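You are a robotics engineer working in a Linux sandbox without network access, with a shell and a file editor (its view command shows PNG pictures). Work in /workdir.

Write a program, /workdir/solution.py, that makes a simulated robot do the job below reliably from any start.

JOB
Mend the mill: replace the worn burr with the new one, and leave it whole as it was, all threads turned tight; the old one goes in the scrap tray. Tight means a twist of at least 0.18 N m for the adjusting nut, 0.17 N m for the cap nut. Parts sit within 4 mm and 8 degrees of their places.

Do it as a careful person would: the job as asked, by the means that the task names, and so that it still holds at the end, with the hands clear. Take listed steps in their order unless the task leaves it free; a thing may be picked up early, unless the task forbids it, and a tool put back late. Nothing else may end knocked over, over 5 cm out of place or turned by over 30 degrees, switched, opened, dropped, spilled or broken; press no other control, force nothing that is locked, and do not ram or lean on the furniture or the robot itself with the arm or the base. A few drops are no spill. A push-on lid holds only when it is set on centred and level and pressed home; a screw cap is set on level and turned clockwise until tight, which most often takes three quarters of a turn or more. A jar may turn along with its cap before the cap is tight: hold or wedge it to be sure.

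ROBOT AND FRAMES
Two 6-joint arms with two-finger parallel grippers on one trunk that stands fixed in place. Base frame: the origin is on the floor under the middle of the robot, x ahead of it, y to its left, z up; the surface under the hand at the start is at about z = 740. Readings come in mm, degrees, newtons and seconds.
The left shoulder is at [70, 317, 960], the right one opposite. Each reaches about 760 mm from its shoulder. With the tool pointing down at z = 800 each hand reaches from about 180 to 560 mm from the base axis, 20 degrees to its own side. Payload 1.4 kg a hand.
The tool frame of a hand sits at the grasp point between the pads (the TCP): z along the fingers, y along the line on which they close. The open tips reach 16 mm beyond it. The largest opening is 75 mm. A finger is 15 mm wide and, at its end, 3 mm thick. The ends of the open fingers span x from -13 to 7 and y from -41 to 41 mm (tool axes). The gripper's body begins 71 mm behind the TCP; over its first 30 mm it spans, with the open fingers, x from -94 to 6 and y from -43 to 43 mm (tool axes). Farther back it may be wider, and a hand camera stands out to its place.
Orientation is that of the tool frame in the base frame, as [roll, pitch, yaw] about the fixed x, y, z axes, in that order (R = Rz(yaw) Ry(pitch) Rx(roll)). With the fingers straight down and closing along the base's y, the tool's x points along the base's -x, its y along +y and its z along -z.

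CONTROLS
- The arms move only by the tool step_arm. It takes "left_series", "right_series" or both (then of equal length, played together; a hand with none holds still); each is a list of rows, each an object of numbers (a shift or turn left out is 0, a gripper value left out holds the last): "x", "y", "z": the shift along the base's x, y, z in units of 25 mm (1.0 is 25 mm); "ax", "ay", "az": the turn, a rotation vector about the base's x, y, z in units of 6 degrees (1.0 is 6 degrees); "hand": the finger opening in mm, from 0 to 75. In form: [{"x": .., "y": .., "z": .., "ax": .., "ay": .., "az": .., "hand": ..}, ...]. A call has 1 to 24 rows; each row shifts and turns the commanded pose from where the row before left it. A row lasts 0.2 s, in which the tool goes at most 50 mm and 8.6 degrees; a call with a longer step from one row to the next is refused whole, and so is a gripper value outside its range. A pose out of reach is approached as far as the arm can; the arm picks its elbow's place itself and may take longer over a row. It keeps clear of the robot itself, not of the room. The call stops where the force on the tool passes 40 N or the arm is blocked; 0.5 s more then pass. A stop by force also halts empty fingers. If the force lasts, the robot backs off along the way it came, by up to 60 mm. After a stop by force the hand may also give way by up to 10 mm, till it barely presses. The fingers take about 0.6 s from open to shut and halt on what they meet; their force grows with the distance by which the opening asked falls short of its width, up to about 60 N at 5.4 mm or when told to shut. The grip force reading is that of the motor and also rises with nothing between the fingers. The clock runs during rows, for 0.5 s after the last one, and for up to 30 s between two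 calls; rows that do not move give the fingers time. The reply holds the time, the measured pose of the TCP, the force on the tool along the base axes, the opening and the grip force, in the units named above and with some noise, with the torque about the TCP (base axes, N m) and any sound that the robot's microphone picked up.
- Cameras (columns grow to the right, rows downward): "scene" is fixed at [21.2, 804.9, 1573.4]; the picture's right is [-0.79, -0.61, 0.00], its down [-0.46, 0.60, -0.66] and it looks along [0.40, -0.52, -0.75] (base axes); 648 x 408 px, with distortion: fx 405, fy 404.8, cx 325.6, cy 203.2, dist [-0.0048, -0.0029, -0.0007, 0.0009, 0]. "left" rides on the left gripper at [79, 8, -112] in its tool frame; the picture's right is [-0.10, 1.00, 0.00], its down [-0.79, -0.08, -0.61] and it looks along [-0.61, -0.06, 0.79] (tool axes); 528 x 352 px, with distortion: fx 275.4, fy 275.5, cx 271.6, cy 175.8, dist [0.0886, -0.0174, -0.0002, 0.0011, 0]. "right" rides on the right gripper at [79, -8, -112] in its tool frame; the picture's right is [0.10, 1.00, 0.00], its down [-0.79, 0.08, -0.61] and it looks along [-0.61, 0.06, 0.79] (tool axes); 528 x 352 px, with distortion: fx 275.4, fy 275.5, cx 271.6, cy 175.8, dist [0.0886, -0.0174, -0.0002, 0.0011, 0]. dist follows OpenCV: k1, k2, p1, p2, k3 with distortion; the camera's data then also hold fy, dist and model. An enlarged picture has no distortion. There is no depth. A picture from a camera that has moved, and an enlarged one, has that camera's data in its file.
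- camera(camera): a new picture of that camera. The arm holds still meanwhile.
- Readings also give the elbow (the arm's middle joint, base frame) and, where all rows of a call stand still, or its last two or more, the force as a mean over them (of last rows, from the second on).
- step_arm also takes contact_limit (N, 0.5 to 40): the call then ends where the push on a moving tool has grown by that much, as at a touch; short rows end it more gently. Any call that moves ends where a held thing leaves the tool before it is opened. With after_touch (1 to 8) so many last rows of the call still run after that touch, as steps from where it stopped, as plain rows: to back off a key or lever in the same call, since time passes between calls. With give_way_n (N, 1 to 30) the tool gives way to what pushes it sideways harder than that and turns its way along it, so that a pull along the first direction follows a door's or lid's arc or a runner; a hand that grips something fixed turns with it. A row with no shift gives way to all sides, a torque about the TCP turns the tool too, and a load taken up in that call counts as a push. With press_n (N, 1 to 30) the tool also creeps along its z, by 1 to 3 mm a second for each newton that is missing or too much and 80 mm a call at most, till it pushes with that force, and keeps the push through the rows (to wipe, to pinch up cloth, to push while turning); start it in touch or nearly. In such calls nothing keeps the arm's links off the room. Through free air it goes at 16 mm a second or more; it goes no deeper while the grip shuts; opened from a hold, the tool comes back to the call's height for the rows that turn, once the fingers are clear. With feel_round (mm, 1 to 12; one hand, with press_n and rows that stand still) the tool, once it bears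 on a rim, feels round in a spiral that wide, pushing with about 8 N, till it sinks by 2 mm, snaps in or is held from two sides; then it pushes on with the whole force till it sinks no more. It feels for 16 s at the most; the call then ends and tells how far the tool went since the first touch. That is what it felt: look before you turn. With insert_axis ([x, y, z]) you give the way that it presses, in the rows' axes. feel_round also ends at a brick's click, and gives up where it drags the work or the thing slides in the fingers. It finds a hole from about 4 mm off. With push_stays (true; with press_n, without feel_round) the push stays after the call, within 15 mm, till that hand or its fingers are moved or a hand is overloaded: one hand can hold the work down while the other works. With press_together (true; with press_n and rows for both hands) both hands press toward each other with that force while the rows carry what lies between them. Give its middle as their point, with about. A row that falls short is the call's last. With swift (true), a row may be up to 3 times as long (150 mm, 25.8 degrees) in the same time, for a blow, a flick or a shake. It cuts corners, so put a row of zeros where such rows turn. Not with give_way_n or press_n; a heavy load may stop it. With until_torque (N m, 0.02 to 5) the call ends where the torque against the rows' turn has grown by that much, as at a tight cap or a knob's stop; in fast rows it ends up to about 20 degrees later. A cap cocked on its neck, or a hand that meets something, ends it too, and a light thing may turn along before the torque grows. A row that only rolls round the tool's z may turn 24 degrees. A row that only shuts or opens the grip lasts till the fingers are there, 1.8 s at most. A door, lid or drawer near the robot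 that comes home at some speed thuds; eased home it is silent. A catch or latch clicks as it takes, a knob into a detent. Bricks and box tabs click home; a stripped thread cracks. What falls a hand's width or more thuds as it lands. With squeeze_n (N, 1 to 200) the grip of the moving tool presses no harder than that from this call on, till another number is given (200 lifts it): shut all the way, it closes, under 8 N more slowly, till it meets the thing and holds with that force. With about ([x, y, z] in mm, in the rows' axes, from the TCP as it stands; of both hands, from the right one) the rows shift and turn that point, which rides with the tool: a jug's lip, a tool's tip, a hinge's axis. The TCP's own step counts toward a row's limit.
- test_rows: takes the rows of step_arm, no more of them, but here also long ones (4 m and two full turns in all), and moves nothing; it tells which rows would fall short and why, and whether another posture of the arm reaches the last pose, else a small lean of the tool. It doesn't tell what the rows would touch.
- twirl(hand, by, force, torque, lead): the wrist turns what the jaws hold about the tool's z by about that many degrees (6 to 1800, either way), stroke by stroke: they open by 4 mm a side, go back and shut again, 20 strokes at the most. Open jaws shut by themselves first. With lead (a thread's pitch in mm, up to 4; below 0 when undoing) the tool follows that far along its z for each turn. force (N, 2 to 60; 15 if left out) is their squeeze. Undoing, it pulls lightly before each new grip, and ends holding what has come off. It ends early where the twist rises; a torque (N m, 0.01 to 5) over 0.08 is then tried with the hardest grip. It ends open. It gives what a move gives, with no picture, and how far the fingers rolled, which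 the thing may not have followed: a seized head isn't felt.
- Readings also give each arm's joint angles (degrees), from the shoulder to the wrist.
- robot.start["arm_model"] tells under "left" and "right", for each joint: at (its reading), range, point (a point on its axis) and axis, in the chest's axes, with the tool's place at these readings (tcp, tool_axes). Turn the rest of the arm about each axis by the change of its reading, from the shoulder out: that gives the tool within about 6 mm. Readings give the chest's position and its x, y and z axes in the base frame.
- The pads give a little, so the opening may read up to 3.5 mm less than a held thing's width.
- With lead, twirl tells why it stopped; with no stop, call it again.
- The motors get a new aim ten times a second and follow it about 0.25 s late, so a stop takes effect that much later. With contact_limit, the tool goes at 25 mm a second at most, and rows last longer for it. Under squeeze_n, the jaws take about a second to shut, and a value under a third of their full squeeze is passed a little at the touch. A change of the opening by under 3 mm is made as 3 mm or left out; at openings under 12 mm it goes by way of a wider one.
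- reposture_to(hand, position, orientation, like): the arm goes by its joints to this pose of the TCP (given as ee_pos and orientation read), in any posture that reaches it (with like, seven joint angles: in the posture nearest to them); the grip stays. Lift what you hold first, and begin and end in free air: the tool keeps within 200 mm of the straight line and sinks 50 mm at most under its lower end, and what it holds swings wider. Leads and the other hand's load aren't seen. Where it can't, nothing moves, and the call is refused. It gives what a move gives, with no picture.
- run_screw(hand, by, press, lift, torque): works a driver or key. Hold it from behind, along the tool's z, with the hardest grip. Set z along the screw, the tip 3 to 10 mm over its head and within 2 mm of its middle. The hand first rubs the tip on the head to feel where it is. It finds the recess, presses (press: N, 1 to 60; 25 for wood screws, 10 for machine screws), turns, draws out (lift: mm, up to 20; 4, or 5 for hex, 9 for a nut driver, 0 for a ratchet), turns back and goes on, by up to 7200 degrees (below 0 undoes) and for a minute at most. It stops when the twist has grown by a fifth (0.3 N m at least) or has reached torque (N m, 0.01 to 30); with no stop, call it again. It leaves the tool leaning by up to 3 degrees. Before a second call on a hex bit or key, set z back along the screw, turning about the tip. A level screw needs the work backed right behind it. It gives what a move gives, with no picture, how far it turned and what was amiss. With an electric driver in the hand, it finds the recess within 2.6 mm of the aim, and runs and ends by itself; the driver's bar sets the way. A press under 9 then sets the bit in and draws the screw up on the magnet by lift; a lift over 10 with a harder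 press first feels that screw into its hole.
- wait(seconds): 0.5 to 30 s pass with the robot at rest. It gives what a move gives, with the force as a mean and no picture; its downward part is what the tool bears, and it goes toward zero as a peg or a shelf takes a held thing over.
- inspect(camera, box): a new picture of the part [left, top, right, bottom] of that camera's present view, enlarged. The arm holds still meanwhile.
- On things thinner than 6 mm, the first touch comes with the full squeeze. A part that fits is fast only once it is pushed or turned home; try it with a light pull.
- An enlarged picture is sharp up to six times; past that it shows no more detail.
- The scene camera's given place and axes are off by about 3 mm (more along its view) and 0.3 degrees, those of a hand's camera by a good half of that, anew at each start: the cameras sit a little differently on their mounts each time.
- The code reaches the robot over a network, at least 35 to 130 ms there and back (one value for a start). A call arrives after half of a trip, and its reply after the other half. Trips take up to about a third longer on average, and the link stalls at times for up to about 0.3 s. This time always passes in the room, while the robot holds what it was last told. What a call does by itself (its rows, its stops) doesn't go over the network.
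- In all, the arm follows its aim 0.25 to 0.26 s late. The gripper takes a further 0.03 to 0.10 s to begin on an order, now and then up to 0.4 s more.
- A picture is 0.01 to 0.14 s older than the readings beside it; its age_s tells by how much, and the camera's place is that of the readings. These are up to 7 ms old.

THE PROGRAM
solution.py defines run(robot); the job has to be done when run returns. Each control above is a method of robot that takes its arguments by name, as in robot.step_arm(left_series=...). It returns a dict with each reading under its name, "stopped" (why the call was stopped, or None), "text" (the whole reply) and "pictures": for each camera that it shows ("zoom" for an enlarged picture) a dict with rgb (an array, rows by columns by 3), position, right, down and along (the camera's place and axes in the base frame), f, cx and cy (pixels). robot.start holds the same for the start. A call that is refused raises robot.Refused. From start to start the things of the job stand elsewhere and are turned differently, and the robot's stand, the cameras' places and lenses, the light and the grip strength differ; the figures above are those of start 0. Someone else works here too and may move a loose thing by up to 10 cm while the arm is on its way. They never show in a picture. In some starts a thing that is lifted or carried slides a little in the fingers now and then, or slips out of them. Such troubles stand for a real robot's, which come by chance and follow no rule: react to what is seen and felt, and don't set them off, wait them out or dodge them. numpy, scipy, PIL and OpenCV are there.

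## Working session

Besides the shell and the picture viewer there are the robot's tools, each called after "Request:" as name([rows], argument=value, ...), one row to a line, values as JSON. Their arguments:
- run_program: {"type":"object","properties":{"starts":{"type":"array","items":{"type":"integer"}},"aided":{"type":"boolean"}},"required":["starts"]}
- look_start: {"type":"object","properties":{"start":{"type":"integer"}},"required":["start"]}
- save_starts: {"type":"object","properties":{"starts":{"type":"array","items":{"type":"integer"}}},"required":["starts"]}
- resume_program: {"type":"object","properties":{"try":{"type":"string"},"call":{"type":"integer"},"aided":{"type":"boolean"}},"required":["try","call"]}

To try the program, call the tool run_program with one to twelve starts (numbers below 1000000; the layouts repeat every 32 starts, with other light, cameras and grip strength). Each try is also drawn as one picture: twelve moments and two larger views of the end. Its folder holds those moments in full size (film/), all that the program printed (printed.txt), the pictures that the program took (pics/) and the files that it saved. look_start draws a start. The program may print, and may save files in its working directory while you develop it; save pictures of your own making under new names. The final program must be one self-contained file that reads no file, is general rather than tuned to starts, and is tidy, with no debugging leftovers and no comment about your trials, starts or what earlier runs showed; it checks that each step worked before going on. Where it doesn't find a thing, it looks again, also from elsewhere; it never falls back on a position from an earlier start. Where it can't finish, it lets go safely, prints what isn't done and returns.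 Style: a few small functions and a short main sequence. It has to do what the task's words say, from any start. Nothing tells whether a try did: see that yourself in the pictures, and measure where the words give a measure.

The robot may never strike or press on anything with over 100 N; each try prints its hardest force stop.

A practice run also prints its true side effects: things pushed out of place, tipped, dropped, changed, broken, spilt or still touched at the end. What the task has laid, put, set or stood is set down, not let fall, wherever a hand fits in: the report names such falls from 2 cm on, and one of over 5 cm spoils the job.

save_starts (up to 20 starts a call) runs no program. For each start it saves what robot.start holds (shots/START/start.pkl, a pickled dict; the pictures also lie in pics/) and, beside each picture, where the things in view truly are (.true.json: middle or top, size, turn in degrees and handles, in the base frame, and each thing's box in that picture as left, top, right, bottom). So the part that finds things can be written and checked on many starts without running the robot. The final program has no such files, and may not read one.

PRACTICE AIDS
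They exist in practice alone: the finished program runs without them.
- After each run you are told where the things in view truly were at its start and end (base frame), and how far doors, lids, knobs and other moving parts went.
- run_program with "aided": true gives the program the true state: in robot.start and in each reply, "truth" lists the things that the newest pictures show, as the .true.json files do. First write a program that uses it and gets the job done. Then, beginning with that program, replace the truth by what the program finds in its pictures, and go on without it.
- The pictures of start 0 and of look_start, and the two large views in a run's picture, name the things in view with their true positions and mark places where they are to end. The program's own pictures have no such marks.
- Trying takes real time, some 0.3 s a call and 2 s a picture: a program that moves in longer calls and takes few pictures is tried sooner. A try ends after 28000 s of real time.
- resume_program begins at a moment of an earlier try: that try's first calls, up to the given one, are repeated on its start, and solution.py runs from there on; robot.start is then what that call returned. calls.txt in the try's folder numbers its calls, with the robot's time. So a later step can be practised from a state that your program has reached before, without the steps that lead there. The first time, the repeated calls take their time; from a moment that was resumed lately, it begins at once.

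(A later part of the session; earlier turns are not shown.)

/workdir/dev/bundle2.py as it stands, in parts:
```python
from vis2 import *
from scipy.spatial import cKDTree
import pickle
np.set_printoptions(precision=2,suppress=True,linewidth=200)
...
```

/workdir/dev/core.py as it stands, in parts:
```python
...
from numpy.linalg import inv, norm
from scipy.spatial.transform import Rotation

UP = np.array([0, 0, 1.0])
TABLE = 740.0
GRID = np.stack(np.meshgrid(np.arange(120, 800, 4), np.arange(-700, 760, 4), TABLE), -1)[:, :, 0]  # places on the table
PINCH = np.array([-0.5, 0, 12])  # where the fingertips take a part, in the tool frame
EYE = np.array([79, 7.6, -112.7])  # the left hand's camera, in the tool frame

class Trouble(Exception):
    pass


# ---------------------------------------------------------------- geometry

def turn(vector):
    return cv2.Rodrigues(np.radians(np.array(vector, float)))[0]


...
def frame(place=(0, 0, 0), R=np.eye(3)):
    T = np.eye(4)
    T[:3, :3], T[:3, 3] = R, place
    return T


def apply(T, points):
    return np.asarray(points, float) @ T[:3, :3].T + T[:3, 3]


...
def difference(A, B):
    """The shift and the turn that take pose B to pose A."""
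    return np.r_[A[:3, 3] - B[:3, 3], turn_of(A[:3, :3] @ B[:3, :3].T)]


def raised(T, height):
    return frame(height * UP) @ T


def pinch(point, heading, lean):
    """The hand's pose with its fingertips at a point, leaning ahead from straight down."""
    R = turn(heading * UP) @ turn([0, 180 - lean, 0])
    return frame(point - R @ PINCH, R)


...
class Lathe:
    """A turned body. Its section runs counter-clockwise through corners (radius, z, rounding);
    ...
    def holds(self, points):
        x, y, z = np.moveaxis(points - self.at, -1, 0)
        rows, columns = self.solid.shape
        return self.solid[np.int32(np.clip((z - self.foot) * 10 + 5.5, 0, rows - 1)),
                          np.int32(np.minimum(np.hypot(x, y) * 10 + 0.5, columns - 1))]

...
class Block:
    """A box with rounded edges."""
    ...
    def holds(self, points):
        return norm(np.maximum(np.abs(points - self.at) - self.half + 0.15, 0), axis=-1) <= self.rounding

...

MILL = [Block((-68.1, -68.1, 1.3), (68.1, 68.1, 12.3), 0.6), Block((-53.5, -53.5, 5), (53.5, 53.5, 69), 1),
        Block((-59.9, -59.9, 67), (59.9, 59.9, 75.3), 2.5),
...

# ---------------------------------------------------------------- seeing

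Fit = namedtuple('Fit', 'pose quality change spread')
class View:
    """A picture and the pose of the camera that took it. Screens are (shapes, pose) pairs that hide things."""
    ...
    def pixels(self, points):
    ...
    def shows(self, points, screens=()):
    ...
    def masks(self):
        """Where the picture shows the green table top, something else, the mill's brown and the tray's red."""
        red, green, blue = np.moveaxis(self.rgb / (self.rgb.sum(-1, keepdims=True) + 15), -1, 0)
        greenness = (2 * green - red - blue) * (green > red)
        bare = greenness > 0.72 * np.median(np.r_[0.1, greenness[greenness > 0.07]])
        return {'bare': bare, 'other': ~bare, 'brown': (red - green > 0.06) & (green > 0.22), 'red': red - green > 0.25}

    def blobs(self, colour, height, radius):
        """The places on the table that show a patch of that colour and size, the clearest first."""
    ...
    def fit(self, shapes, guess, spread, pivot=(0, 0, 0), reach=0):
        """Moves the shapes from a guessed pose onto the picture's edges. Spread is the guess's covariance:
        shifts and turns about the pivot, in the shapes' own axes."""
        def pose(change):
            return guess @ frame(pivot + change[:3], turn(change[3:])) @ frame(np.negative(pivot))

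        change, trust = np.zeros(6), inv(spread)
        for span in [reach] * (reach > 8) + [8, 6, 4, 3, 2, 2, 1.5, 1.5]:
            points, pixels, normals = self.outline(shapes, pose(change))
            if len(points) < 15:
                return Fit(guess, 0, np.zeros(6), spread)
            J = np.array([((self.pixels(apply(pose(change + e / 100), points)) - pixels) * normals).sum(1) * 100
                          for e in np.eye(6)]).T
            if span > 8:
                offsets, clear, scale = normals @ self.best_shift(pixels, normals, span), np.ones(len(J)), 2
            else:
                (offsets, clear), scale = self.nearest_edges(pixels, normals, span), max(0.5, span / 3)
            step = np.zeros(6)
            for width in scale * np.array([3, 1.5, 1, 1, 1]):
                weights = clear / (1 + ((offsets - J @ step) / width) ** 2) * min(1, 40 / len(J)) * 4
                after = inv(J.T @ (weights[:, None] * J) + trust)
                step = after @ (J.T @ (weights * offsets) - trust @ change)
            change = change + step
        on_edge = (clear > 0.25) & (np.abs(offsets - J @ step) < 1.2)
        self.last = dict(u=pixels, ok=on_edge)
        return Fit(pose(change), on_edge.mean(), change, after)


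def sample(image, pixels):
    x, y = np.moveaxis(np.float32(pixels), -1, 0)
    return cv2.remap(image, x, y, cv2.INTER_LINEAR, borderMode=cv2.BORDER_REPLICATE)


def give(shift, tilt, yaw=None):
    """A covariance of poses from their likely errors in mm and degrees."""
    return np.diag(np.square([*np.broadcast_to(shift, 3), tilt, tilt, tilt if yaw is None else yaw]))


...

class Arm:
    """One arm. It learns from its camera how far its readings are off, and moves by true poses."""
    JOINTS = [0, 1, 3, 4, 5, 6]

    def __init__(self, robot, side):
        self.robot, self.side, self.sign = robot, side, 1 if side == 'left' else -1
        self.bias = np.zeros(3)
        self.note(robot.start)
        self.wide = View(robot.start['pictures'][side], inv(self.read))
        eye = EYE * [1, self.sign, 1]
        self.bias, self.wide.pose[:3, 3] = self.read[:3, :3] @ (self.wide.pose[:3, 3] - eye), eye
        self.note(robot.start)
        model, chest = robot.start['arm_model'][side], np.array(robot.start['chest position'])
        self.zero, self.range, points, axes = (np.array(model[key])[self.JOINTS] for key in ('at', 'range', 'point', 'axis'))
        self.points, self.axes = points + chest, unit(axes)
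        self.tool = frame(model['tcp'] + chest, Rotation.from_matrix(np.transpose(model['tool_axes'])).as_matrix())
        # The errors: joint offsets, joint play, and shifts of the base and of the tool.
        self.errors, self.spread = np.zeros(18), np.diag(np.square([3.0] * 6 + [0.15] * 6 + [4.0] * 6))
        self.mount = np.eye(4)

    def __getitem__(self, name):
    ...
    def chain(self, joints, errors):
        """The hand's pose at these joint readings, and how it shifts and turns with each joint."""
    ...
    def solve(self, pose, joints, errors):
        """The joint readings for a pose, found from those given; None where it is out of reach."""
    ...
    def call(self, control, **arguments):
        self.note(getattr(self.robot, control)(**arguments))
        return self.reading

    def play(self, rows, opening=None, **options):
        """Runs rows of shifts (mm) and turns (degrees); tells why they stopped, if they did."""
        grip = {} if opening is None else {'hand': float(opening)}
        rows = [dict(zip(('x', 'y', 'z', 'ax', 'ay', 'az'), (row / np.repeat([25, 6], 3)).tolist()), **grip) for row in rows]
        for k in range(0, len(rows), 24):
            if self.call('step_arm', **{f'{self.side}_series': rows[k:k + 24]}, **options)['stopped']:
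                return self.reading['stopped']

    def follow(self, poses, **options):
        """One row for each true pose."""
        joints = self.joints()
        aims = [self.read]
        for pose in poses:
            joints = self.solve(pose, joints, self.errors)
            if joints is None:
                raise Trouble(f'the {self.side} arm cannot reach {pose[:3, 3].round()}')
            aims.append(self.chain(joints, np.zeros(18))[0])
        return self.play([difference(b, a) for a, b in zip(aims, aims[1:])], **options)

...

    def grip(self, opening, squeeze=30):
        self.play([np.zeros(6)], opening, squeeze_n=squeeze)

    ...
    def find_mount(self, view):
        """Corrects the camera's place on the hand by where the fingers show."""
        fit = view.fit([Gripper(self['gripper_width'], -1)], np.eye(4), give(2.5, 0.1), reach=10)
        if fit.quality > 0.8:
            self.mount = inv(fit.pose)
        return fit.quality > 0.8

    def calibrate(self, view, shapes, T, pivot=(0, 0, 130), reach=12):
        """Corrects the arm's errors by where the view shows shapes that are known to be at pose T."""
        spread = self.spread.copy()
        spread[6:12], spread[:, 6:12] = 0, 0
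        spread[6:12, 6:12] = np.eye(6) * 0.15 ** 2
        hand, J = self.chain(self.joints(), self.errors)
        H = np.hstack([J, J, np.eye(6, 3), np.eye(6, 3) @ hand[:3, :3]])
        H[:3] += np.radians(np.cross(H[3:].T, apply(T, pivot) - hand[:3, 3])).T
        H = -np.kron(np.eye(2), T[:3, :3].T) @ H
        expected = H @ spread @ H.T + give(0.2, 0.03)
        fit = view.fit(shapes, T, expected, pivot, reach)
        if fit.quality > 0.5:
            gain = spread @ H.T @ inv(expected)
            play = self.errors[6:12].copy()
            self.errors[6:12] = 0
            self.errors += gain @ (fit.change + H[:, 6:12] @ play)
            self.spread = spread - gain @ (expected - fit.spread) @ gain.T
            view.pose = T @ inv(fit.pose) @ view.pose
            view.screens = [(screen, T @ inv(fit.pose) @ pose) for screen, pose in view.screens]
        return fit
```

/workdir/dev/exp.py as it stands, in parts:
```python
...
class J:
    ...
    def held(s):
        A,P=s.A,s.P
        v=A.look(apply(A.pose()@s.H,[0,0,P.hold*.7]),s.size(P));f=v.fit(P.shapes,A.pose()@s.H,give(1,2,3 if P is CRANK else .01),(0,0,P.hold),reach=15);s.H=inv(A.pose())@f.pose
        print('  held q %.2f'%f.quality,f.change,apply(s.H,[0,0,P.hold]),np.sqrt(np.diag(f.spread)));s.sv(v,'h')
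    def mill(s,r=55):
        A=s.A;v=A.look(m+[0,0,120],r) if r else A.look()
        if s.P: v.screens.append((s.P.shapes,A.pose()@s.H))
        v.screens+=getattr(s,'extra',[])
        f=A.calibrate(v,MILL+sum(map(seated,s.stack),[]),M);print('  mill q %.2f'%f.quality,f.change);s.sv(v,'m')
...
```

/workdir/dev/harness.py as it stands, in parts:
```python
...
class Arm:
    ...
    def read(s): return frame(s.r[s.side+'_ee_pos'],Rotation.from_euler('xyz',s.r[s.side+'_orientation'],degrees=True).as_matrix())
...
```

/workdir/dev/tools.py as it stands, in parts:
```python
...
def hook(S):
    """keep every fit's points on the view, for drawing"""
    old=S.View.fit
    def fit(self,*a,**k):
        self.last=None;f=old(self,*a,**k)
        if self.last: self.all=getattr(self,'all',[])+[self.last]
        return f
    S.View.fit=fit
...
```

```bash
cd /workdir; cp dev/core.py dev/core_old.py; python3 - <<'E'
s=open('dev/core.py').read()
head=s[:s.index('MILL = [Block')]
see=s[s.index('# ---------------------------------------------------------------- seeing'):]
head=head.replace("from scipy.spatial.transform import Rotation","from scipy.spatial import cKDTree\nfrom scipy.spatial.transform import Rotation")
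head=head.replace('''class Trouble(Exception):
    pass
''','''class Trouble(Exception):
    """The job cannot go on."""


class Setback(Trouble):
    """A step did not work out, and is worth another go."""
''')
head=head.replace('''def pinch(point''','''def wrap(angle):
    return (angle + 180) % 360 - 180


def yaw_of(T):
    return np.degrees(np.arctan2(T[1, 0], T[0, 0]))


def upright(place, yaw):
    return frame(place, turn(yaw * UP))


def turned(T, by, about):
    """The pose turned round the vertical through a point."""
    return upright(about, by) @ frame(-about) @ T


def between(A, B, count):
    """Poses of the hand that take its fingertips straight from A to B."""
    start = A @ frame(PINCH)
    return [frame(start[:3, 3] + w[:3], turn(w[3:]) @ start[:3, :3]) @ frame(-PINCH)
            for w in np.linspace(0, difference(B @ frame(PINCH), start), count + 1)[1:]]


def pinch(point''')
things='''class Thing:
    """Something to find or to handle. Its pose is that of the middle of its foot.

    radius, middle: its size and half its height;  colour, period: its patch, and the turn that leaves it alike;
    seat, mouth: the heights in the mill of its place, and of the start of its thread;
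    hold, width, squeeze: how high, how wide and how hard it is pinched."""

    def __init__(self, name, shapes, radius, middle, colour='other', period=0, seat=0, mouth=0, pitch=0,
                 hold=0, width=0, squeeze=30):
        self.name, self.shapes, self.radius, self.middle = name, shapes, radius, middle * UP
        self.colour, self.period, self.seat, self.mouth, self.pitch = colour, period, seat, mouth or seat, pitch
        self.hold, self.width, self.squeeze = hold * UP, width, squeeze
        lattice = np.mgrid[-68:101:4, -68:69:4, 1:166:4].reshape(3, -1).T
        self.solid = lattice[np.any([shape.holds(lattice) for shape in shapes], 0)]

    def seated(self):
        """Its shapes at its place in the mill."""
        shapes = [copy(shape) for shape in self.shapes]
        for shape in shapes:
            shape.at = shape.at + self.seat * UP
        return shapes


MILL = Thing('mill', [
    Block((-68.1, -68.1, 1.3), (68.1, 68.1, 12.3), 0.6), Block((-53.5, -53.5, 5), (53.5, 53.5, 69), 1),
    Block((-59.9, -59.9, 67), (59.9, 59.9, 75.3), 2.5),
    Lathe((16, 76), (30, 76), (30, 92), (46, 107), (49.05, 107.2, 1), (49.05, 110, 1), (45, 110), (26, 93), (16, 93)),
    Lathe((0, 110), (5, 110), (5, 123, 0), (4, 124), (4, 151, 0), (3, 152), (3, 164, 0), (2, 165, 0), (0, 165))],
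    75, 60, 'brown', 90)
TRAY = Thing('scrap tray', [Block((-65, -50, 19), (65, 50, 22), 1.4)], 48, 15, 'red', 180)
BURR = [Lathe((5.5, 0), (15, 0, 0.3), (15, 2.5), (9.3, 15.3), (9, 15.8), (9, 25.8, 1), (5.5, 25.8, 0))]
NEW, WORN = (Thing(name, BURR, 15, 11, seat=78, hold=22, width=18, squeeze=25) for name in ('new burr', 'worn burr'))
SPACER = Thing('spacer', [Lathe((5.5, 0), (9, 0, 0.9), (9, 9, 0.9), (5.5, 9, 1))], 10, 5, seat=104, hold=6.3, width=18, squeeze=25)
NUT = Thing('adjusting nut', [Lathe((5.5, 0), (16.1, 0.4, 0), (16.1, 8.5), (16, 8.8), (16, 10, 0.8), (5.5, 10, 0))],
            16, 5, seat=113, mouth=122, pitch=1.5, hold=6.3, width=32)
COVER = Thing('cover', [Lathe((4.6, 0), (48, 0), (49, 1.3, 0), (22.05, 19.1, 0), (11.05, 19.1, 0), (11.05, 30.8, 0.9),
                              (4.6, 30.8, 0))], 45, 10, seat=110, hold=26, width=22)
CRANK = Thing('crank', [
    Lathe((4.5, 0), (10, 0, 0.8), (10, 12, 0.8), (4.5, 12, 0)), Block((8, -5.9, 6.7), (86, 5.9, 11), 0.8),
    Lathe((0, 6), (8.8, 6), (8.8, 11), (7.5, 12), (12.85, 24.3, 10), (12.85, 34.4, 10), (8.5, 40.8, 2), (0, 40.8), at=(86, 0, 0))],
    12, 6, period=360, seat=141, hold=7, width=20, squeeze=50)
CAP = Thing('cap nut', [Lathe((0, 0), (12, 0.2, 0), (12, 13, 0), (9.05, 16.8, 0), (4, 19.2, 0), (0, 19.5))],
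            13, 10, seat=153, mouth=159, pitch=1, hold=8, width=24)
TIP = 165  # the height of the shaft's end
KNOB = np.array([86, 0, 30])  # on the crank
SAG = frame(1.5 * UP, turn([0, 10, 0]))  # how the crank hangs on the shaft without the cap nut


'''
see=see.replace('''        self.last = dict(u=pixels, ok=on_edge)
        return Fit(pose(change), on_edge.mean(), change, after)
''','''        self.last = dict(u=pixels, ok=on_edge)
        return Fit(pose(change), on_edge.mean(), change, after)

    def recognise(self, shapes, guesses, spread, pivot, reach):
        """The best fit from several guesses; reach is in mm."""
        reach *= self.picture['f'] / norm(apply(guesses[0], pivot) - self.pose[:3, 3])
        best = max((self.fit(shapes, guess, spread, pivot, reach) for guess in guesses), key=lambda fit: fit.quality)
        return self.fit(shapes, best.pose, spread, pivot)
''')
see=see.replace("np.diag(np.square([3.0] * 6 + [0.15] * 6 + [4.0] * 6))","np.diag(np.square([3.0] * 6 + [0.15] * 6 + [25, 25, 4, 4, 4, 4]))")
see=see.replace("        self.mount = np.eye(4)\n","        self.mount, self.calibrated = np.eye(4), False\n")
a=see.index("    def follow(self");b=see.index("    def grip(self")
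see=see[:a]+'''    def rows(self, poses):
        """One row for each true pose."""
        joints, aims = self.joints(), [self.read]
        for pose in poses:
            joints = self.solve(pose, joints, self.errors)
            if joints is None:
                raise Setback(f'the {self.side} arm cannot reach {pose[:3, 3].round()}')
            aims.append(self.chain(joints, np.zeros(18))[0])
        return [difference(b, a) for a, b in zip(aims, aims[1:])]

    def go(self, pose, speed=40, within=None, **options):
        """Goes straight to a true pose, at so many mm a row; with within, corrects till it is that near."""
        for attempt in range(7 if within else 1):
            now = self.pose()
            shift, angle = norm(difference(pose @ frame(PINCH), now @ frame(PINCH)).reshape(2, 3), axis=1)
            if attempt and max(shift, angle) < within:
                break
            rows = self.rows(between(now, pose, int(max(shift / speed, angle / 7)) + 1))
            stopped = self.play(np.multiply(rows, 0.8 if attempt else 1), **options)
            if stopped:
                raise Setback(stopped)

    def circle(self, by, about, rise=0, **options):
        """Turns the hand round the vertical through a point; tells how far it got, and whether it was stopped."""
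        start, count = self.pose(), int(abs(by) / 7) + 1
        stopped = self.play(self.rows(raised(turned(start, by * k / count, about), rise * k / count)
                                      for k in range(1, count + 1)), **options)
        return difference(self.pose(), start)[5], stopped

    def bearing(self, point):
        x, y, _ = point - self.points[0] - self.errors[12:15]
        return np.degrees(np.arctan2(y, x))

    def distance(self, points):
        return norm((points - self.points[0] - self.errors[12:15])[..., :2], axis=-1)

    def reaches(self, pose):
        joints = self.solve(pose, np.r_[-self.bearing(pose[:3, 3]), self.zero[1:]], self.errors)
        return joints is not None and (np.abs(joints[:, None] - self.range.mean(1)[:, None]) < np.diff(self.range) / 2 - 3).all() \\
            and joints[2] + min(self.errors[2], 0) > 40

    def spares_robot(self, poses):
        """Whether the hand can go through these poses without meeting the robot itself."""
        reply = self.robot.test_rows(**{f'{self.side}_series': series(self.rows(poses))})
        return not reply.get(f'{self.side} hand would fall short')

    def above(self, pose):
        """The pose at travelling height, drawn in as far as the reach demands."""
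        high = raised(pose, max(TABLE + 225 - apply(pose, PINCH)[2], 0))
        inward = turn(self.bearing(pose[:3, 3]) * UP) @ [-1, 0, 0]
        return next(filter(self.reaches, (frame(back * inward) @ high for back in range(0, 250, 15))), high)

    def travel(self, pose, opening=None):
        self.go(self.above(self.pose()))
        self.go(self.above(pose), opening=opening)
        self.go(pose, 25)

    def lookout(self, radius, bearing):
        """A high pose from which the hand's camera sees much of the table."""
        place = self.points[0] * [1, 1, 0] + turn(self.sign * bearing * UP) @ [radius, 0, TABLE + 260]
        return pinch(place, self.sign * bearing, radius / 11 - 16)

'''+see[b:]
see=see.replace('''        grip = {} if opening is None else {'hand': float(opening)}
        rows = [dict(zip(('x', 'y', 'z', 'ax', 'ay', 'az'), (row / np.repeat([25, 6], 3)).tolist()), **grip) for row in rows]
        for k in range(0, len(rows), 24):
            if self.call('step_arm', **{f'{self.side}_series': rows[k:k + 24]}, **options)['stopped']:''','''        for k in range(0, len(rows), 24):
            if self.call('step_arm', **{f'{self.side}_series': series(rows[k:k + 24], opening)}, **options)['stopped']:''')
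see=see.replace('''class Arm:''','''def series(rows, opening=None):
    grip = {} if opening is None else {'hand': float(opening)}
    return [dict(zip(('x', 'y', 'z', 'ax', 'ay', 'az'), (row / np.repeat([25, 6], 3)).tolist()), **grip) for row in rows]


class Arm:''')
see=see.replace("        if fit.quality > 0.5:\n            gain","        if fit.quality > 0.6:\n            self.calibrated = True\n            gain")
see=see.replace('''            view.pose = T @ inv(fit.pose) @ view.pose
            view.screens = [(screen, T @ inv(fit.pose) @ pose) for screen, pose in view.screens]
        return fit''','''        return fit.quality > 0.6''')
job='''

# ---------------------------------------------------------------- the job

LOOKOUTS = [(260, -20), (260, -50), (260, 12), (260, 45), (170, 0), (170, -40), (390, -35), (390, -10), (390, -55), (390, 20)]
REST = (260, 45)
LEANS = (15, 20, 10, 25, 5, 30, 0, 35, 40, 44, 48, 51)
SPAN = 50  # half of a turning stroke, in degrees
HAND = np.array([(82, 0, -120, 32), (-44, 22, -100, 52), (-44, -22, -100, 52), (-44, 0, -170, 50), (-44, 0, -240, 48),
                 (-22, 26, -48, 28), (-22, -26, -48, 28), (-9, 24, -15, 17), (-9, -24, -15, 17),
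                 (-1, 19, 9, 9), (-1, -19, 9, 9)])  # balls that enclose the hand: x, y, z, radius


class Job:
    """What is known of the table, and the steps of the work."""

    def __init__(self, robot):
        self.arms = [Arm(robot, side) for side in ('left', 'right')]
        self.arm = self.arms[0]  # the one in use
        self.loose = {}  # the poses of the things on the table
        self.stack = {part: frame(part.seat * UP) for part in (WORN, SPACER, NUT, COVER, CAP)}  # the poses on the mill
        self.held = {}  # the pose in the hand
        self.bare = np.zeros(GRID.shape[:2], bool)
        self.crank_yaw = None

    def pose(self, thing):
        if thing in self.held:
            return self.arm.pose() @ self.held[thing]
        return self.loose[MILL] @ self.stack[thing] if thing in self.stack else self.loose[thing]

    def note(self, thing, pose, where):
        """Keeps a thing's pose among the loose, the stacked or the held."""
        for poses in (self.loose, self.stack, self.held):
            poses.pop(thing, None)
        base = self.loose[MILL] if where is self.stack else self.arm.pose() if where is self.held else np.eye(4)
        where[thing] = inv(base) @ pose

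    def others(self, *things):
        known = [*self.loose, *self.held, *(self.stack if MILL in self.loose else ())]
        return [other for other in known if other not in things]

    def use(self, arm):
        if arm is not self.arm:
            self.arm.travel(self.arm.lookout(*REST))
            self.arm = arm

    # ------------------------------------------------------------ finding things

    def look(self, point, radius, *things):
        """An enlarged view of some things, screened by all the others."""
        view = self.arm.look(point, radius)
        view.screens += [(other.shapes, self.pose(other)) for other in self.others(*things)]
        return view

    def mill_shapes(self):
        return MILL.shapes + COVER.seated() * (COVER in self.stack)

    def sight_mill(self, reach=12):
        """Calibrates the arm on the mill, if that shows where it should."""
        point = apply(self.loose[MILL], 110 * UP)
        view = self.look(point, 45 + 0.15 * norm(point - apply(self.arm.pose(), EYE)), MILL, *[COVER] * (COVER in self.stack))
        return self.arm.calibrate(view, self.mill_shapes(), self.loose[MILL], reach=reach)

    def spot(self, thing, wide):
        """The pose of a thing that shows on the table in a wide view, else None."""
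        hidden = [thing, *self.stack] if thing is MILL else [thing]
        shapes = self.mill_shapes() if thing is MILL else thing.shapes
        spread = give((20, 20, 4), 0.5, 10) if self.arm.calibrated else give(25, 4, 10)
        for place in wide.blobs(thing.colour, thing.middle[2], thing.radius):
            screens = [(other.shapes, self.pose(other)) for other in self.others(*hidden)]
            if thing.colour != 'other' or wide.shows(place + thing.middle[None], screens)[0]:
                view = self.look(place + thing.middle, 12 + 1.8 * thing.radius, *hidden)
                guesses = [upright(place, yaw) for yaw in range(0, thing.period or 1, 12)]
                fit = view.recognise(shapes, guesses, spread, thing.middle, 6 + 0.5 * thing.radius)
                if fit.quality > 0.68:
                    return upright(fit.pose[:3, 3], yaw_of(fit.pose))

    def get_bearings(self):
        """Ties an arm that is not yet calibrated to the mill."""
        pose = self.spot(MILL, self.arm.look())
        if pose is not None:
            pose[2, 3] = TABLE
            self.arm.errors[12:15] = (self.loose.setdefault(MILL, pose) - pose)[:3, 3]
            self.sight_mill(reach=45)

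    def scan(self, things):
        """Notes the bare table in view, and those of the things that show; returns the others."""
        if not self.arm.calibrated:
            self.get_bearings()
        if not self.arm.calibrated:
            return things
        self.sight_mill(reach=20)
        wide = self.arm.look()
        bare = cv2.copyMakeBorder(np.float32(wide.masks()['bare'])[1:-1, 1:-1], 1, 1, 1, 1, cv2.BORDER_CONSTANT)
        self.bare |= sample(bare, wide.pixels(GRID)) > 0.5
        poses = {thing: self.spot(thing, wide) for thing in things}
        self.loose.update({thing: pose for thing, pose in poses.items() if pose is not None})
        return [thing for thing in things if poses[thing] is None]

    def find(self, thing):
        """Looks for a thing from where the hand is, then from one lookout after another."""
        last = self.loose[thing][:3, 3] if thing in self.loose else np.array([450, 0, TABLE])
        lookouts = [(arm, arm.lookout(*lookout)) for arm in ([self.arm] if self.held else self.arms) for lookout in LOOKOUTS]
        lookouts.sort(key=lambda pair: norm(apply(pair[1], (-120, 0, 260)) - last) + 150 * (pair[0] is not self.arm))
        for arm, pose in [(self.arm, self.arm.pose()), *lookouts]:
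            self.use(arm)
            arm.travel(pose, None if self.held else 0)
            if not self.scan([thing]):
                return
        raise Trouble(f'the {thing.name} is nowhere to be seen')

    def survey(self):
        """Finds the mill, the new burr, the tray and the free room; the arm nearer to the mill will work on it."""
        missing = [NEW, TRAY]
        for arm in self.arms:
            arm.find_mount(arm.wide)
            arm.travel(arm.lookout(*REST), 0)
        for arm in self.arms:
            self.use(arm)
            for lookout in LOOKOUTS[:4]:
                arm.go(arm.lookout(*lookout))
                missing = self.scan(missing)
        for thing in [MILL] * (MILL not in self.loose) + missing:
            self.find(thing)
        self.arms.sort(key=lambda arm: arm.distance(self.loose[MILL][:3, 3]))
        self.use(self.arms[0])
        self.survey_crank()
        self.crank_yaw = yaw_of(self.stack[CRANK])

    def survey_crank(self):
        """Finds which way the crank points on the mill."""
        hub = apply(self.loose[MILL], CRANK.seat * UP)
        bearing, hanging = self.arm.bearing(hub), np.eye(4) if CAP in self.stack else SAG
        for back, aside in ((70, 0), (90, 20), (90, -20), (120, 0)):
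            self.arm.travel(self.arm.above(pinch(hub + turn((bearing + aside) * UP) @ [-back, 0, 0], bearing + aside, 15)), 75)
            if self.sight_mill(reach=30):
                guesses = [upright(hub, yaw) @ hanging for yaw in range(0, 360, 10)]
                fit = self.look(hub, 115, CRANK).recognise(CRANK.shapes, guesses, give(1, 3, 8), CRANK.middle, 0)
                if fit.quality > 0.65:
                    return self.note(CRANK, fit.pose, self.stack)
        raise Setback('the crank does not show on the mill')

    def measure(self, part, doubt):
        """Takes a close look at a part that should be within so many mm of its noted pose."""
        pose, on_mill = self.pose(part), part in self.stack
        if on_mill and not self.sight_mill():
            raise Setback('the mill is not where it was')
        view = self.look(apply(pose, 0.7 * part.hold), part.radius + 12 + doubt, part)
        tilt = 3 if on_mill and part is CRANK else 0.4
        spread = give((0.5, 0.5, doubt) if on_mill else doubt, tilt, 4 if part.period else 0.01)
        fit = view.recognise(part.shapes, [pose], spread, part.middle, 0 if on_mill else 2 * doubt)
        if fit.quality < (0.4 if on_mill else 0.55):
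            raise Setback(f'the {part.name} is not where it should be')
        self.note(part, fit.pose, self.stack if on_mill else self.loose)
        return norm((fit.pose - pose)[:3, 3])

    def check_grip(self, part):
        """Sees how a part sits in the fingers now; tells whether that was clear."""
        self.feel_grip(part)
        pose = self.pose(part)
        view = self.look(apply(pose, 0.7 * part.hold), part.radius + 14, part)
        yaw = 4 if part.period else 0.01
        firm = view.recognise(part.shapes, [pose], give(1.5, 1.5, yaw), part.hold, 2)
        slid = view.recognise(part.shapes, [pose @ upright(part.hold, 0) @ frame(R=turn([0, tilt, 0])) @ frame(-part.hold)
                                            for tilt in (0, -12, 12)], give((4, 1, 4), 8, yaw), part.hold, 7)
        fit = slid if slid.quality > firm.quality + 0.1 else firm
        if fit.quality > 0.55:
            self.note(part, fit.pose, self.held)
        return fit.quality > 0.55

    def feel_grip(self, part):
        if not -4.5 < self.arm['gripper_width'] - part.width < 2:
            raise Setback(f'the {part.name} is not in the fingers')

    # ------------------------------------------------------------ planning

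    def on_mill(self, pose):
        return norm((pose - self.loose[MILL])[:2, 3]) < 30

    def lift(self, pose):
        """How far a part has to rise from this pose before it may move sideways."""
        return TABLE + TIP + 15 - pose[2, 3] if self.on_mill(pose) else 40

    def obstacles(self, *things):
        return cKDTree(np.vstack([apply(self.pose(other), other.solid) for other in self.others(*things)]))

    def allows(self, arm, part, pose, grasp, obstacles):
        """Whether the arm can take or leave the part at this pose, touching nothing else."""
        low, near = pose @ grasp, raised(upright(pose[:3, 3], yaw_of(pose)) @ grasp, self.lift(pose))
        if self.on_mill(pose):
            ends = (-SPAN, SPAN) if part.pitch else (0,)
            return grasp[2, 2] < -0.8 and all(arm.reaches(turned(hand, by, pose[:3, 3])) for hand in (near, low) for by in ends)
        if not (arm.reaches(low) and arm.reaches(near)):
            return False
        high = arm.above(near)
        balls = np.array([apply(hand, HAND[:, :3]) for hand in [low, *between(low, near, 2), *between(near, high, 8)]])
        if (obstacles.query(balls)[0] < HAND[:, 3] + 3).any():
            return False
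        if balls[..., 0].min() < 240:
            self.use(arm)
            return arm.spares_robot([high, near, low])
        return True

    def stance(self, arm, part, pose, grasp, yaw=None, exact=False):
        """The pose turned so that the arm can work there: facing it, or with the part as near that yaw as may be."""
        facing = arm.bearing(pose[:3, 3]) - yaw_of(grasp) - 180
        yaw = facing if yaw is None else yaw
        yaws = sorted(facing + np.arange(-80, 81, 10), key=lambda other: abs(wrap(other - yaw)))
        obstacles = self.obstacles(part)
        poses = (turned(pose, other - yaw_of(pose), pose[:3, 3]) for other in [yaw] + yaws * (not exact))
        return next((pose for pose in poses if self.allows(arm, part, pose, grasp, obstacles)), None)

    def free_places(self, arm, part, grasp, taker):
        """Poses on the bare table where the arm can leave the part for the taker, the handiest first."""
        room = 4 * cv2.distanceTransform(cv2.medianBlur(np.uint8(self.bare), 5), cv2.DIST_L2, 5)
        places, obstacles = GRID[::4, ::4][room[::4, ::4] > 55], self.obstacles(part)
        cost = np.maximum(*(np.abs(one.distance(places) - 360) for one in (arm, taker))) \\
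            + 0.2 * norm(places - self.loose[MILL][:3, 3], axis=1)
        for place in places[np.argsort(cost)]:
            for aside in (0, 25, -25):
                pose = upright(place, arm.bearing(place) + aside - yaw_of(grasp) - 180)
                body = apply(pose, part.solid)
                if sample(room, (body[None, :, :2] - GRID[0, 0, :2]) / 4).min() > 25 and obstacles.query(body)[0].min() > 40 \\
                        and self.allows(arm, part, pose, grasp, obstacles) \\
                        and (taker is arm or self.stance(taker, part, pose, pinch(part.hold, 0, 25)) is not None):
                    yield pose

    def destination(self, arm, part, grasp, goal, taker):
        """The pose at which the arm can leave the part at its goal (None for anywhere on the table), else None."""
        if goal is MILL:
            yaw = yaw_of(self.loose[MILL]) + self.crank_yaw if part is CRANK else None
            return self.stance(arm, part, raised(self.loose[MILL], part.seat), grasp, yaw)
        if goal is TRAY:
            return self.stance(arm, part, raised(self.loose[TRAY], 4), grasp)
        return next(self.free_places(arm, part, grasp, taker), None)

    def plan(self, part, goal):
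        """An arm, its grasp, and the poses at which it takes and leaves the part. Where no arm can take it
        to its goal, that is a place on the way; the goal that is reached comes last."""
        worker, pose = self.arms[0], self.pose(part)
        taker = min(self.arms, key=lambda arm: arm.distance(self.loose[TRAY][:3, 3])) if goal is TRAY else worker
        for reached in dict.fromkeys([goal, None]):
            for arm in self.arms[:1 if part in self.stack or reached is MILL else 2]:
                for lean in LEANS:
                    behind = part is CRANK and abs(wrap(yaw_of(pose) - arm.bearing(pose[:3, 3]))) > 90
                    grasp = pinch(part.hold, 180 * behind, lean)
                    fixed = part is CRANK and part in self.loose
                    source = self.stance(arm, part, pose, grasp, yaw_of(pose) if part is CRANK else None, fixed)
                    target = None if source is None else self.destination(arm, part, grasp, reached, taker)
                    if target is not None:
                        return arm, grasp, source, target, reached
        raise Trouble(f'no arm can move the {part.name}')

    # ------------------------------------------------------------ handling

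    def slide(self, part, line, step, end):
        """Steps the held part up or down the vertical through a pose, till its foot is that far above the pose
        or it resists. Returns its height, and how far the hand lags behind its aim."""
        lag, (x, y, height) = 0, (self.pose(part) - line)[:3, 3]
        while lag < 13 and (end - height) * step > 0:
            play = min(1, 0.8 / np.hypot(x, y))
            self.arm.go(frame([x * play, y * play, height + step]) @ line @ inv(self.held[part]), 3)
            self.feel_grip(part)
            aim, (x, y, height) = height + step, (self.pose(part) - line)[:3, 3]
            lag = max(0, lag + (aim - height) * np.sign(step))
        return height, lag

    def ease(self, rise):
        self.arm.play([np.r_[rise * UP, 0, 0, 0] / 2] * 2)

    def close_on(self, part, squeeze):
        self.arm.grip(0, squeeze)
        self.feel_grip(part)

    def take(self, part, source, grasp):
        """Pinches a part and lifts it clear; a nut is unscrewed first."""
        arm, on_mill = self.arm, part in self.stack
        if on_mill and part is CRANK:
            self.swing_crank(yaw_of(source))
        elif not part.period:
            self.note(part, turned(source, -SPAN * bool(on_mill and part.pitch), source[:3, 3]), self.stack if on_mill else self.loose)
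        arm.travel(raised(self.pose(part) @ grasp, self.lift(source)), part.width + 14)
        if self.measure(part, 2 if on_mill else 8) > 12:
            raise Setback(f'the {part.name} has moved')
        arm.go(raised(self.pose(part) @ grasp, 20), 15, within=2)
        arm.go(self.pose(part) @ grasp, 6, within=1.5)
        self.measure(part, 2)
        if on_mill and part.pitch:
            return self.unscrew(part, yaw_of(source), grasp)
        arm.go(self.pose(part) @ grasp, 6, within=0.8)
        self.close_on(part, part.squeeze)
        if not self.draw_up(part):
            raise Setback(f'the {part.name} sticks')

    def draw_up(self, part):
        """Lifts the pinched part clear; tells whether it came."""
        pose, where = self.pose(part), self.stack if part in self.stack else self.loose
        line = upright(pose[:3, 3], yaw_of(pose))
        self.note(part, pose, self.held)
        height, lag = self.slide(part, line, 6, 10)
        if lag >= 13:
            self.ease(-0.7 * lag)
            self.note(part, pose, where)
            return False
        if where is self.stack:
            self.slide(part, line, 10, self.lift(line) - 8)
        self.arm.go(raised(line, self.lift(line)) @ inv(self.held[part]), 6)
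        self.check_grip(part)
        return True

    def let_go(self, part, where):
        pose = self.pose(part)
        self.arm.grip(part.width + 14)
        self.note(part, upright(pose[:3, 3], yaw_of(pose)), where)
        self.arm.go(raised(self.arm.pose(), self.lift(pose)), 10)

    def set_down(self, part, target):
        """Stands the held part on the table or in the tray."""
        self.arm.travel(raised(target, 40) @ inv(self.held[part]))
        self.check_grip(part)
        self.arm.go(raised(target, 14) @ inv(self.held[part]), 8, within=2)
        height, lag = self.slide(part, target, -5, -25)
        if height > 10 or lag < 13:
            self.bare[norm(GRID - target[:3, 3], axis=-1) < 20] = False
            raise Setback(f'the {part.name} does not come to stand')
        self.ease(0.5 * lag)
        self.let_go(part, self.loose)
        self.measure(part, 4)

    def put_on(self, part, target):
        """Threads the held part on the shaft and lowers it to its seat; a nut is screwed tight."""
        line = turned(target, SPAN * bool(part.pitch), target[:3, 3])
        tip, bottom = TIP - part.seat, part.mouth - part.seat
        self.arm.travel(raised(line, tip + 15) @ inv(self.held[part]))
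        for nudge in ((0, 0, 0), (0, 0, 0), (1, 0, 0), (-1, 0, 0)):
            self.arm.go(raised(line, tip + 15) @ inv(self.held[part]), 6)
            if not (self.sight_mill(20) and self.check_grip(part)):
                raise Setback(f'the {part.name} cannot be aimed at the shaft')
            self.arm.go(raised(line, tip + 6) @ inv(self.held[part]), 4, within=1)
            self.sight_mill()
            self.arm.go(raised(line, tip + 2) @ frame(nudge) @ inv(self.held[part]), 3, within=0.6)
            height, lag = self.slide(part, line, -5, bottom - 6)
            if abs(height - bottom) < 2.5 and norm((self.pose(part) - line)[:2, 3]) < 3:
                break
            self.slide(part, line, 10, tip)
        else:
            raise Setback(f'the {part.name} does not go on the shaft')
        if part.pitch:
            return self.screw(part, yaw_of(target))
        self.ease(0.5 * lag)
        self.let_go(part, self.stack)
        self.note(part, line @ SAG if part is CRANK else line, self.stack)
        if self.measure(part, 2) > 3:
            raise Setback(f'the {part.name} is not down on its seat')

    # ------------------------------------------------------------ turning

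    def regrip(self, nut, yaw, grasp, squeeze, look=False):
        """Opens the fingers, takes the hand round to that yaw and pinches the nut again."""
        self.arm.grip(nut.width + 11)
        self.note(nut, upright(self.axis(self.stack[nut][2, 3]), yaw), self.stack)
        if look:
            self.arm.go(raised(self.pose(nut) @ grasp, 1))
            self.measure(nut, 1.5)
            self.note(nut, upright(self.axis(np.clip(self.stack[nut][2, 3], nut.seat, nut.mouth)), yaw), self.stack)
        self.arm.go(self.pose(nut) @ grasp, within=1)
        self.close_on(nut, squeeze)

    def axis(self, height):
        return apply(self.loose[MILL], height * UP)

    def twist(self, nut, by, press=0, **options):
        """Turns the pinched nut along its thread; tells whether a rise in the torque stopped it."""
        if press:
            self.ease(-press)
        done, stopped = self.arm.circle(by, self.axis(0), by / 360 * nut.pitch, **options)
        self.stack[nut][2, 3] += done / 360 * nut.pitch
        self.note(nut, turned(self.pose(nut), done, self.axis(0)), self.stack)
        return bool(stopped)

    def unscrew(self, nut, yaw, grasp):
        for stroke in range(45):
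            self.regrip(nut, yaw - SPAN, grasp, 200 if stroke % 6 == 0 else 35, look=stroke % 6 == 5)
            self.twist(nut, 2 * SPAN)
            if self.stack[nut][2, 3] > nut.mouth - 0.1 * nut.pitch:
                self.stack[nut][2, 3] = nut.mouth
                if self.draw_up(nut):
                    if nut is CAP:
                        self.stack[CRANK] = upright(CRANK.seat * UP, yaw_of(self.stack[CRANK])) @ SAG
                    return
        raise Trouble(f'the {nut.name} does not come off')

    def screw(self, nut, yaw):
        """Runs the held nut down from the start of its thread, and tightens it."""
        grasp = inv(self.held[nut])
        grasp = pinch(nut.hold, 0, np.degrees(np.arctan2(grasp[0, 2], -grasp[2, 2])))
        self.note(nut, upright(self.axis(nut.mouth), yaw + SPAN), self.stack)
        self.twist(nut, -2 * SPAN)
        self.ease(8)
        drag = []
        for stroke in range(45):
            self.regrip(nut, yaw + SPAN, grasp, 30, look=stroke % 6 == 3)
            press = 7 * (stroke < 4 or self.stack[nut][2, 3] > nut.mouth - nut.pitch)
            stopped = self.twist(nut, -2 * SPAN, press, until_torque=0.15)
            if not stopped:
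                drag.append(self.arm['wrist_torque'][2])
                self.ease(press) if press else None
            if self.stack[nut][2, 3] < nut.seat + (1 if stopped else -0.5) and self.tighten(nut, yaw, grasp, np.median(drag)):
                break
        else:
            raise Trouble(f'the {nut.name} does not get tight')
        self.arm.grip(nut.width + 11)
        self.arm.go(raised(self.arm.pose(), self.lift(self.pose(nut))), 10)
        self.measure(nut, 2)
        if self.stack[nut][2, 3] > nut.seat + 1.5:
            raise Trouble(f'the {nut.name} jams above its seat')

    def tighten(self, nut, yaw, grasp, drag):
        """Turns on in small steps till the torque stands well above what tight means, beyond the joints' own drag."""
        self.regrip(nut, yaw + SPAN, grasp, 200)
        start, torques = self.arm.pose(), [0]
        aims = self.arm.rows(turned(start, -by, self.axis(0)) for by in range(3, 2 * SPAN, 3))
        for row in aims:
            self.arm.play([row, np.zeros(6), np.zeros(6)])
            torques.append(self.arm['wrist_torque'][2] - drag)
            if np.mean(torques[-2:]) > 0.3:
                break
        return np.convolve(torques, [0.5, 0.5]).max() > 0.25

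    def swing_crank(self, yaw):
        """Turns the loose crank by its knob till it points that way."""
        arm = self.arm
        for _ in range(6):
            self.survey_crank()
            by = wrap(yaw - yaw_of(self.pose(CRANK)))
            if abs(by) < 3.5:
                return
            by, knob = np.clip(by, -60, 60), apply(self.pose(CRANK), KNOB)
            hands = (pinch(knob, arm.bearing(knob) - by / 2, lean) for lean in (15, 20, 25, 30, 35, 40, 45))
            hand = next((hand for hand in hands if all(arm.reaches(raised(turned(hand, k * by, self.axis(0)), 45)) for k in (0, 1))), None)
            if hand is None:
                break
            arm.travel(raised(hand, 45), 44)
            self.sight_mill()
            arm.go(hand, 8, within=1.5)
            arm.grip(0, 10)
            arm.circle(by, self.axis(0), 2)
            arm.grip(44)
            arm.go(raised(arm.pose(), 40), 10)
        raise Trouble('the crank cannot be turned to where it should point')

    # ------------------------------------------------------------ whole steps

    def recover(self, part):
        """Empties the hand after a setback, and finds the mill and the part again."""
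        self.arm.call('wait', seconds=1)
        if part in self.held and abs(self.arm['gripper_width'] - part.width + 1) < 4:
            pose = self.pose(part)
            self.arm.go(raised(self.arm.pose(), max(self.lift(pose), 0)), 6)
            target = self.destination(self.arm, part, inv(self.held[part]), None, self.arm)
            if target is None:
                raise Trouble(f'there is no room to set the {part.name} down')
            return self.set_down(part, target)
        if part in self.held:
            pose = self.pose(part)
            if self.on_mill(pose) and pose[2, 3] < TABLE + TIP:
                self.note(part, upright(self.axis(part.mouth), yaw_of(pose)), self.stack)
            else:
                self.note(part, upright([*pose[:2, 3], TABLE], 0), self.loose)
        self.arm.grip(part.width + 14)
        self.arm.go(raised(self.arm.pose(), max(self.lift(self.pose(part)), 0)), 10)
        self.find(MILL if part in self.stack else part)

    def move(self, part, goal=None):
        """Brings a part on the mill, in the tray or, without a goal, anywhere on the table."""
        for _ in range(8):
            try:
                arm, grasp, source, target, reached = self.plan(part, goal)
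                self.use(arm)
                self.take(part, source, grasp)
                (self.put_on if reached is MILL else self.set_down)(part, target)
                if reached is goal:
                    return
            except Setback as setback:
                print(f'Another go: {setback}.')
                self.recover(part)
        raise Trouble(f'the {part.name} could not be moved')


def run(robot):
    job = Job(robot)
    job.survey()
    for part in (CAP, CRANK, COVER, NUT, SPACER):
        job.move(part)
    job.move(WORN, TRAY)
    for part in (NEW, SPACER, NUT, COVER, CRANK):
        job.move(part, MILL)
    job.swing_crank(yaw_of(job.loose[MILL]) + job.crank_yaw)
    job.move(CAP, MILL)
    job.arm.travel(job.arm.lookout(*REST))
'''
open('dev/core.py','w').write(head+things+see.rstrip('\n')+'\n'+job)
E
cat > dev/sv.py <<'E'
import sys;sys.path.insert(0,'/workdir/dev')
import core;from core import *;from tools import *;import lay,glob
hook(core)
FILES={int(f.split('start')[1].split('/')[0]):f for f in glob.glob('/workdir/runs/02[45]_start*/survey.pkl')}
class R:
    def __init__(s,d): s.start=d['start']
    def camera(s,camera): return {'pictures':{camera:s.pic}}
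    def test_rows(s,**k): return {}
    def inspect(s,camera,box):
        p=s.pic;k=528/(box[2]-box[0]);z={n:p[n] for n in('position','right','down','along')}
        z.update(f=p['f']*k,cx=(p['cx']-box[0])*k,cy=(p['cy']-box[1])*k)
        u,v=np.meshgrid(np.arange(528),np.arange(352));V=View(p)
        P=apply(V.pose,np.stack([(u-z['cx'])/z['f'],(v-z['cy'])/z['f'],u*0+1],-1)*100)
        z['rgb']=sample(p['rgb'],V.pixels(P));return {'pictures':{'zoom':z}}
def survey(n,log=False):
    d=pickle.load(open(FILES[n],'rb'));r=R(d);j=Job(r);T=d['truth'];miss=[NEW,TRAY]
    for A in j.arms:
        A.find_mount(A.wide);j.arm=A
        for b in(-20,-50,12,45):
            v=[v for v in d['views'] if v['side']==A.side and v['b']==b][0];A.note(v['reading']);r.pic=v['pic']
            miss=j.scan(miss)
            if log: print(A.side,b,A.calibrated,[m.name for m in miss])
    return j,T
E
cat > /tmp/t.py <<'E'
import sys;sys.path.insert(0,'/workdir/dev')
from sv import *
old=View.recognise;Q=[]
def rec(s,shapes,*a):
    f=old(s,shapes,*a);Q.append('%s%d'%({1:'b' if shapes is BURR else 't'}.get(len(shapes),'m'),f.quality*100));return f
View.recognise=rec
oc=Arm.calibrate
def cal(s,*a,**k):
    r=oc(s,*a,**k);Q.append('C' if r else 'c');return r
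Arm.calibrate=cal
for n in sorted(FILES)[int(sys.argv[1])::2]:
    Q.clear();t=time.time();j,T=survey(n);o=''
    if MILL in j.loose:
        M=j.loose[MILL];tm=T['coffee mill'];dy=(yaw_of(M)-tm['yaw']+45)%90-45;G=upright([*tm['centre'][:2],740],-dy)@frame(-M[:3,3])
        o+=f"mill {M[:2,3]-tm['centre'][:2]} {dy:.1f}"
        for th,nm in((NEW,'burr'),(TRAY,'scrap')):
            t_=T[nm];o+=f" {nm} {apply(G,j.loose[th][:3,3])-[*(t_.get('centre') or t_['top'])[:2],740] if th in j.loose else None}"
        pickle.dump((j.loose.get(MILL),j.bare,[(A.errors,A.calibrated) for A in j.arms],G),open(f'/tmp/job{n}.pkl','wb'))
    print(n,o,' '.join(Q),'%.0fs'%(time.time()-t),flush=True)
E
(python3 /tmp/t.py 0 > /tmp/o0 2>&1 &  python3 /tmp/t.py 1 > /tmp/o1 2>&1; wait); sort -n /tmp/o0 /tmp/o1
```

```text
                                ~~~~~~^^^
                                ~~~~~~^^^
                     ~~~^^^^^^^^^^^^^
                     ~~~^^^^^^^^^^^^^
                ~~~~~~~~^^^^^^^^^^^^^^^^^^^^^^^^^^^^^^^^^^^^^
                ~~~~~~~~^^^^^^^^^^^^^^^^^^^^^^^^^^^^^^^^^^^^^
                ~~~~~~~~^~~~~~~~~~~~~
                ~~~~~~~~^~~~~~~~~~~~~
    Q.clear();t=time.time();j,T=survey(n);o=''
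    Q.clear();t=time.time();j,T=survey(n);o=''
    best = max((self.fit(shapes, guess, spread, pivot, reach) for guess in guesses), key=lambda fit: fit.quality)
    best = max((self.fit(shapes, guess, spread, pivot, reach) for guess in guesses), key=lambda fit: fit.quality)
    best = max((self.fit(shapes, guess, spread, pivot, reach) for guess in guesses), key=lambda fit: fit.quality)
    best = max((self.fit(shapes, guess, spread, pivot, reach) for guess in guesses), key=lambda fit: fit.quality)
    f=old(s,shapes,*a);Q.append('%s%d'%({1:'b' if shapes is BURR else 't'}.get(len(shapes),'m'),f.quality*100));return f
    f=old(s,shapes,*a);Q.append('%s%d'%({1:'b' if shapes is BURR else 't'}.get(len(shapes),'m'),f.quality*100));return f
    fit = view.recognise(shapes, guesses, spread, thing.middle, 6 + 0.5 * thing.radius)
    fit = view.recognise(shapes, guesses, spread, thing.middle, 6 + 0.5 * thing.radius)
    for span in [reach] * (reach > 8) + [8, 6, 4, 3, 2, 2, 1.5, 1.5]:
    for span in [reach] * (reach > 8) + [8, 6, 4, 3, 2, 2, 1.5, 1.5]:
    miss=j.scan(miss)
    miss=j.scan(miss)
    pose = self.spot(MILL, self.arm.look())
    pose = self.spot(MILL, self.arm.look())
    self.get_bearings()
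    self.get_bearings()
    self.last=None;f=old(self,*a,**k)
    self.last=None;f=old(self,*a,**k)
    ~~~~~~~~~~~~~~~~~^^
    ~~~~~~~~~~~~~~~~~^^
  File "/tmp/t.py", line 12, in <module>
  File "/tmp/t.py", line 12, in <module>
  File "/tmp/t.py", line 5, in rec
  File "/tmp/t.py", line 5, in rec
  File "/workdir/dev/core.py", line 330, in fit
  File "/workdir/dev/core.py", line 330, in fit
  File "/workdir/dev/core.py", line 353, in <genexpr>
  File "/workdir/dev/core.py", line 353, in <genexpr>
  File "/workdir/dev/core.py", line 353, in recognise
  File "/workdir/dev/core.py", line 353, in recognise
  File "/workdir/dev/core.py", line 621, in spot
  File "/workdir/dev/core.py", line 621, in spot
  File "/workdir/dev/core.py", line 627, in get_bearings
  File "/workdir/dev/core.py", line 627, in get_bearings
  File "/workdir/dev/core.py", line 636, in scan
  File "/workdir/dev/core.py", line 636, in scan
  File "/workdir/dev/sv.py", line 21, in survey
  File "/workdir/dev/sv.py", line 21, in survey
  File "/workdir/dev/tools.py", line 14, in fit
  File "/workdir/dev/tools.py", line 14, in fit
Traceback (most recent call last):
Traceback (most recent call last):
TypeError: can't multiply sequence by non-int of type 'numpy.bool'
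TypeError: can't multiply sequence by non-int of type 'numpy.bool'
```

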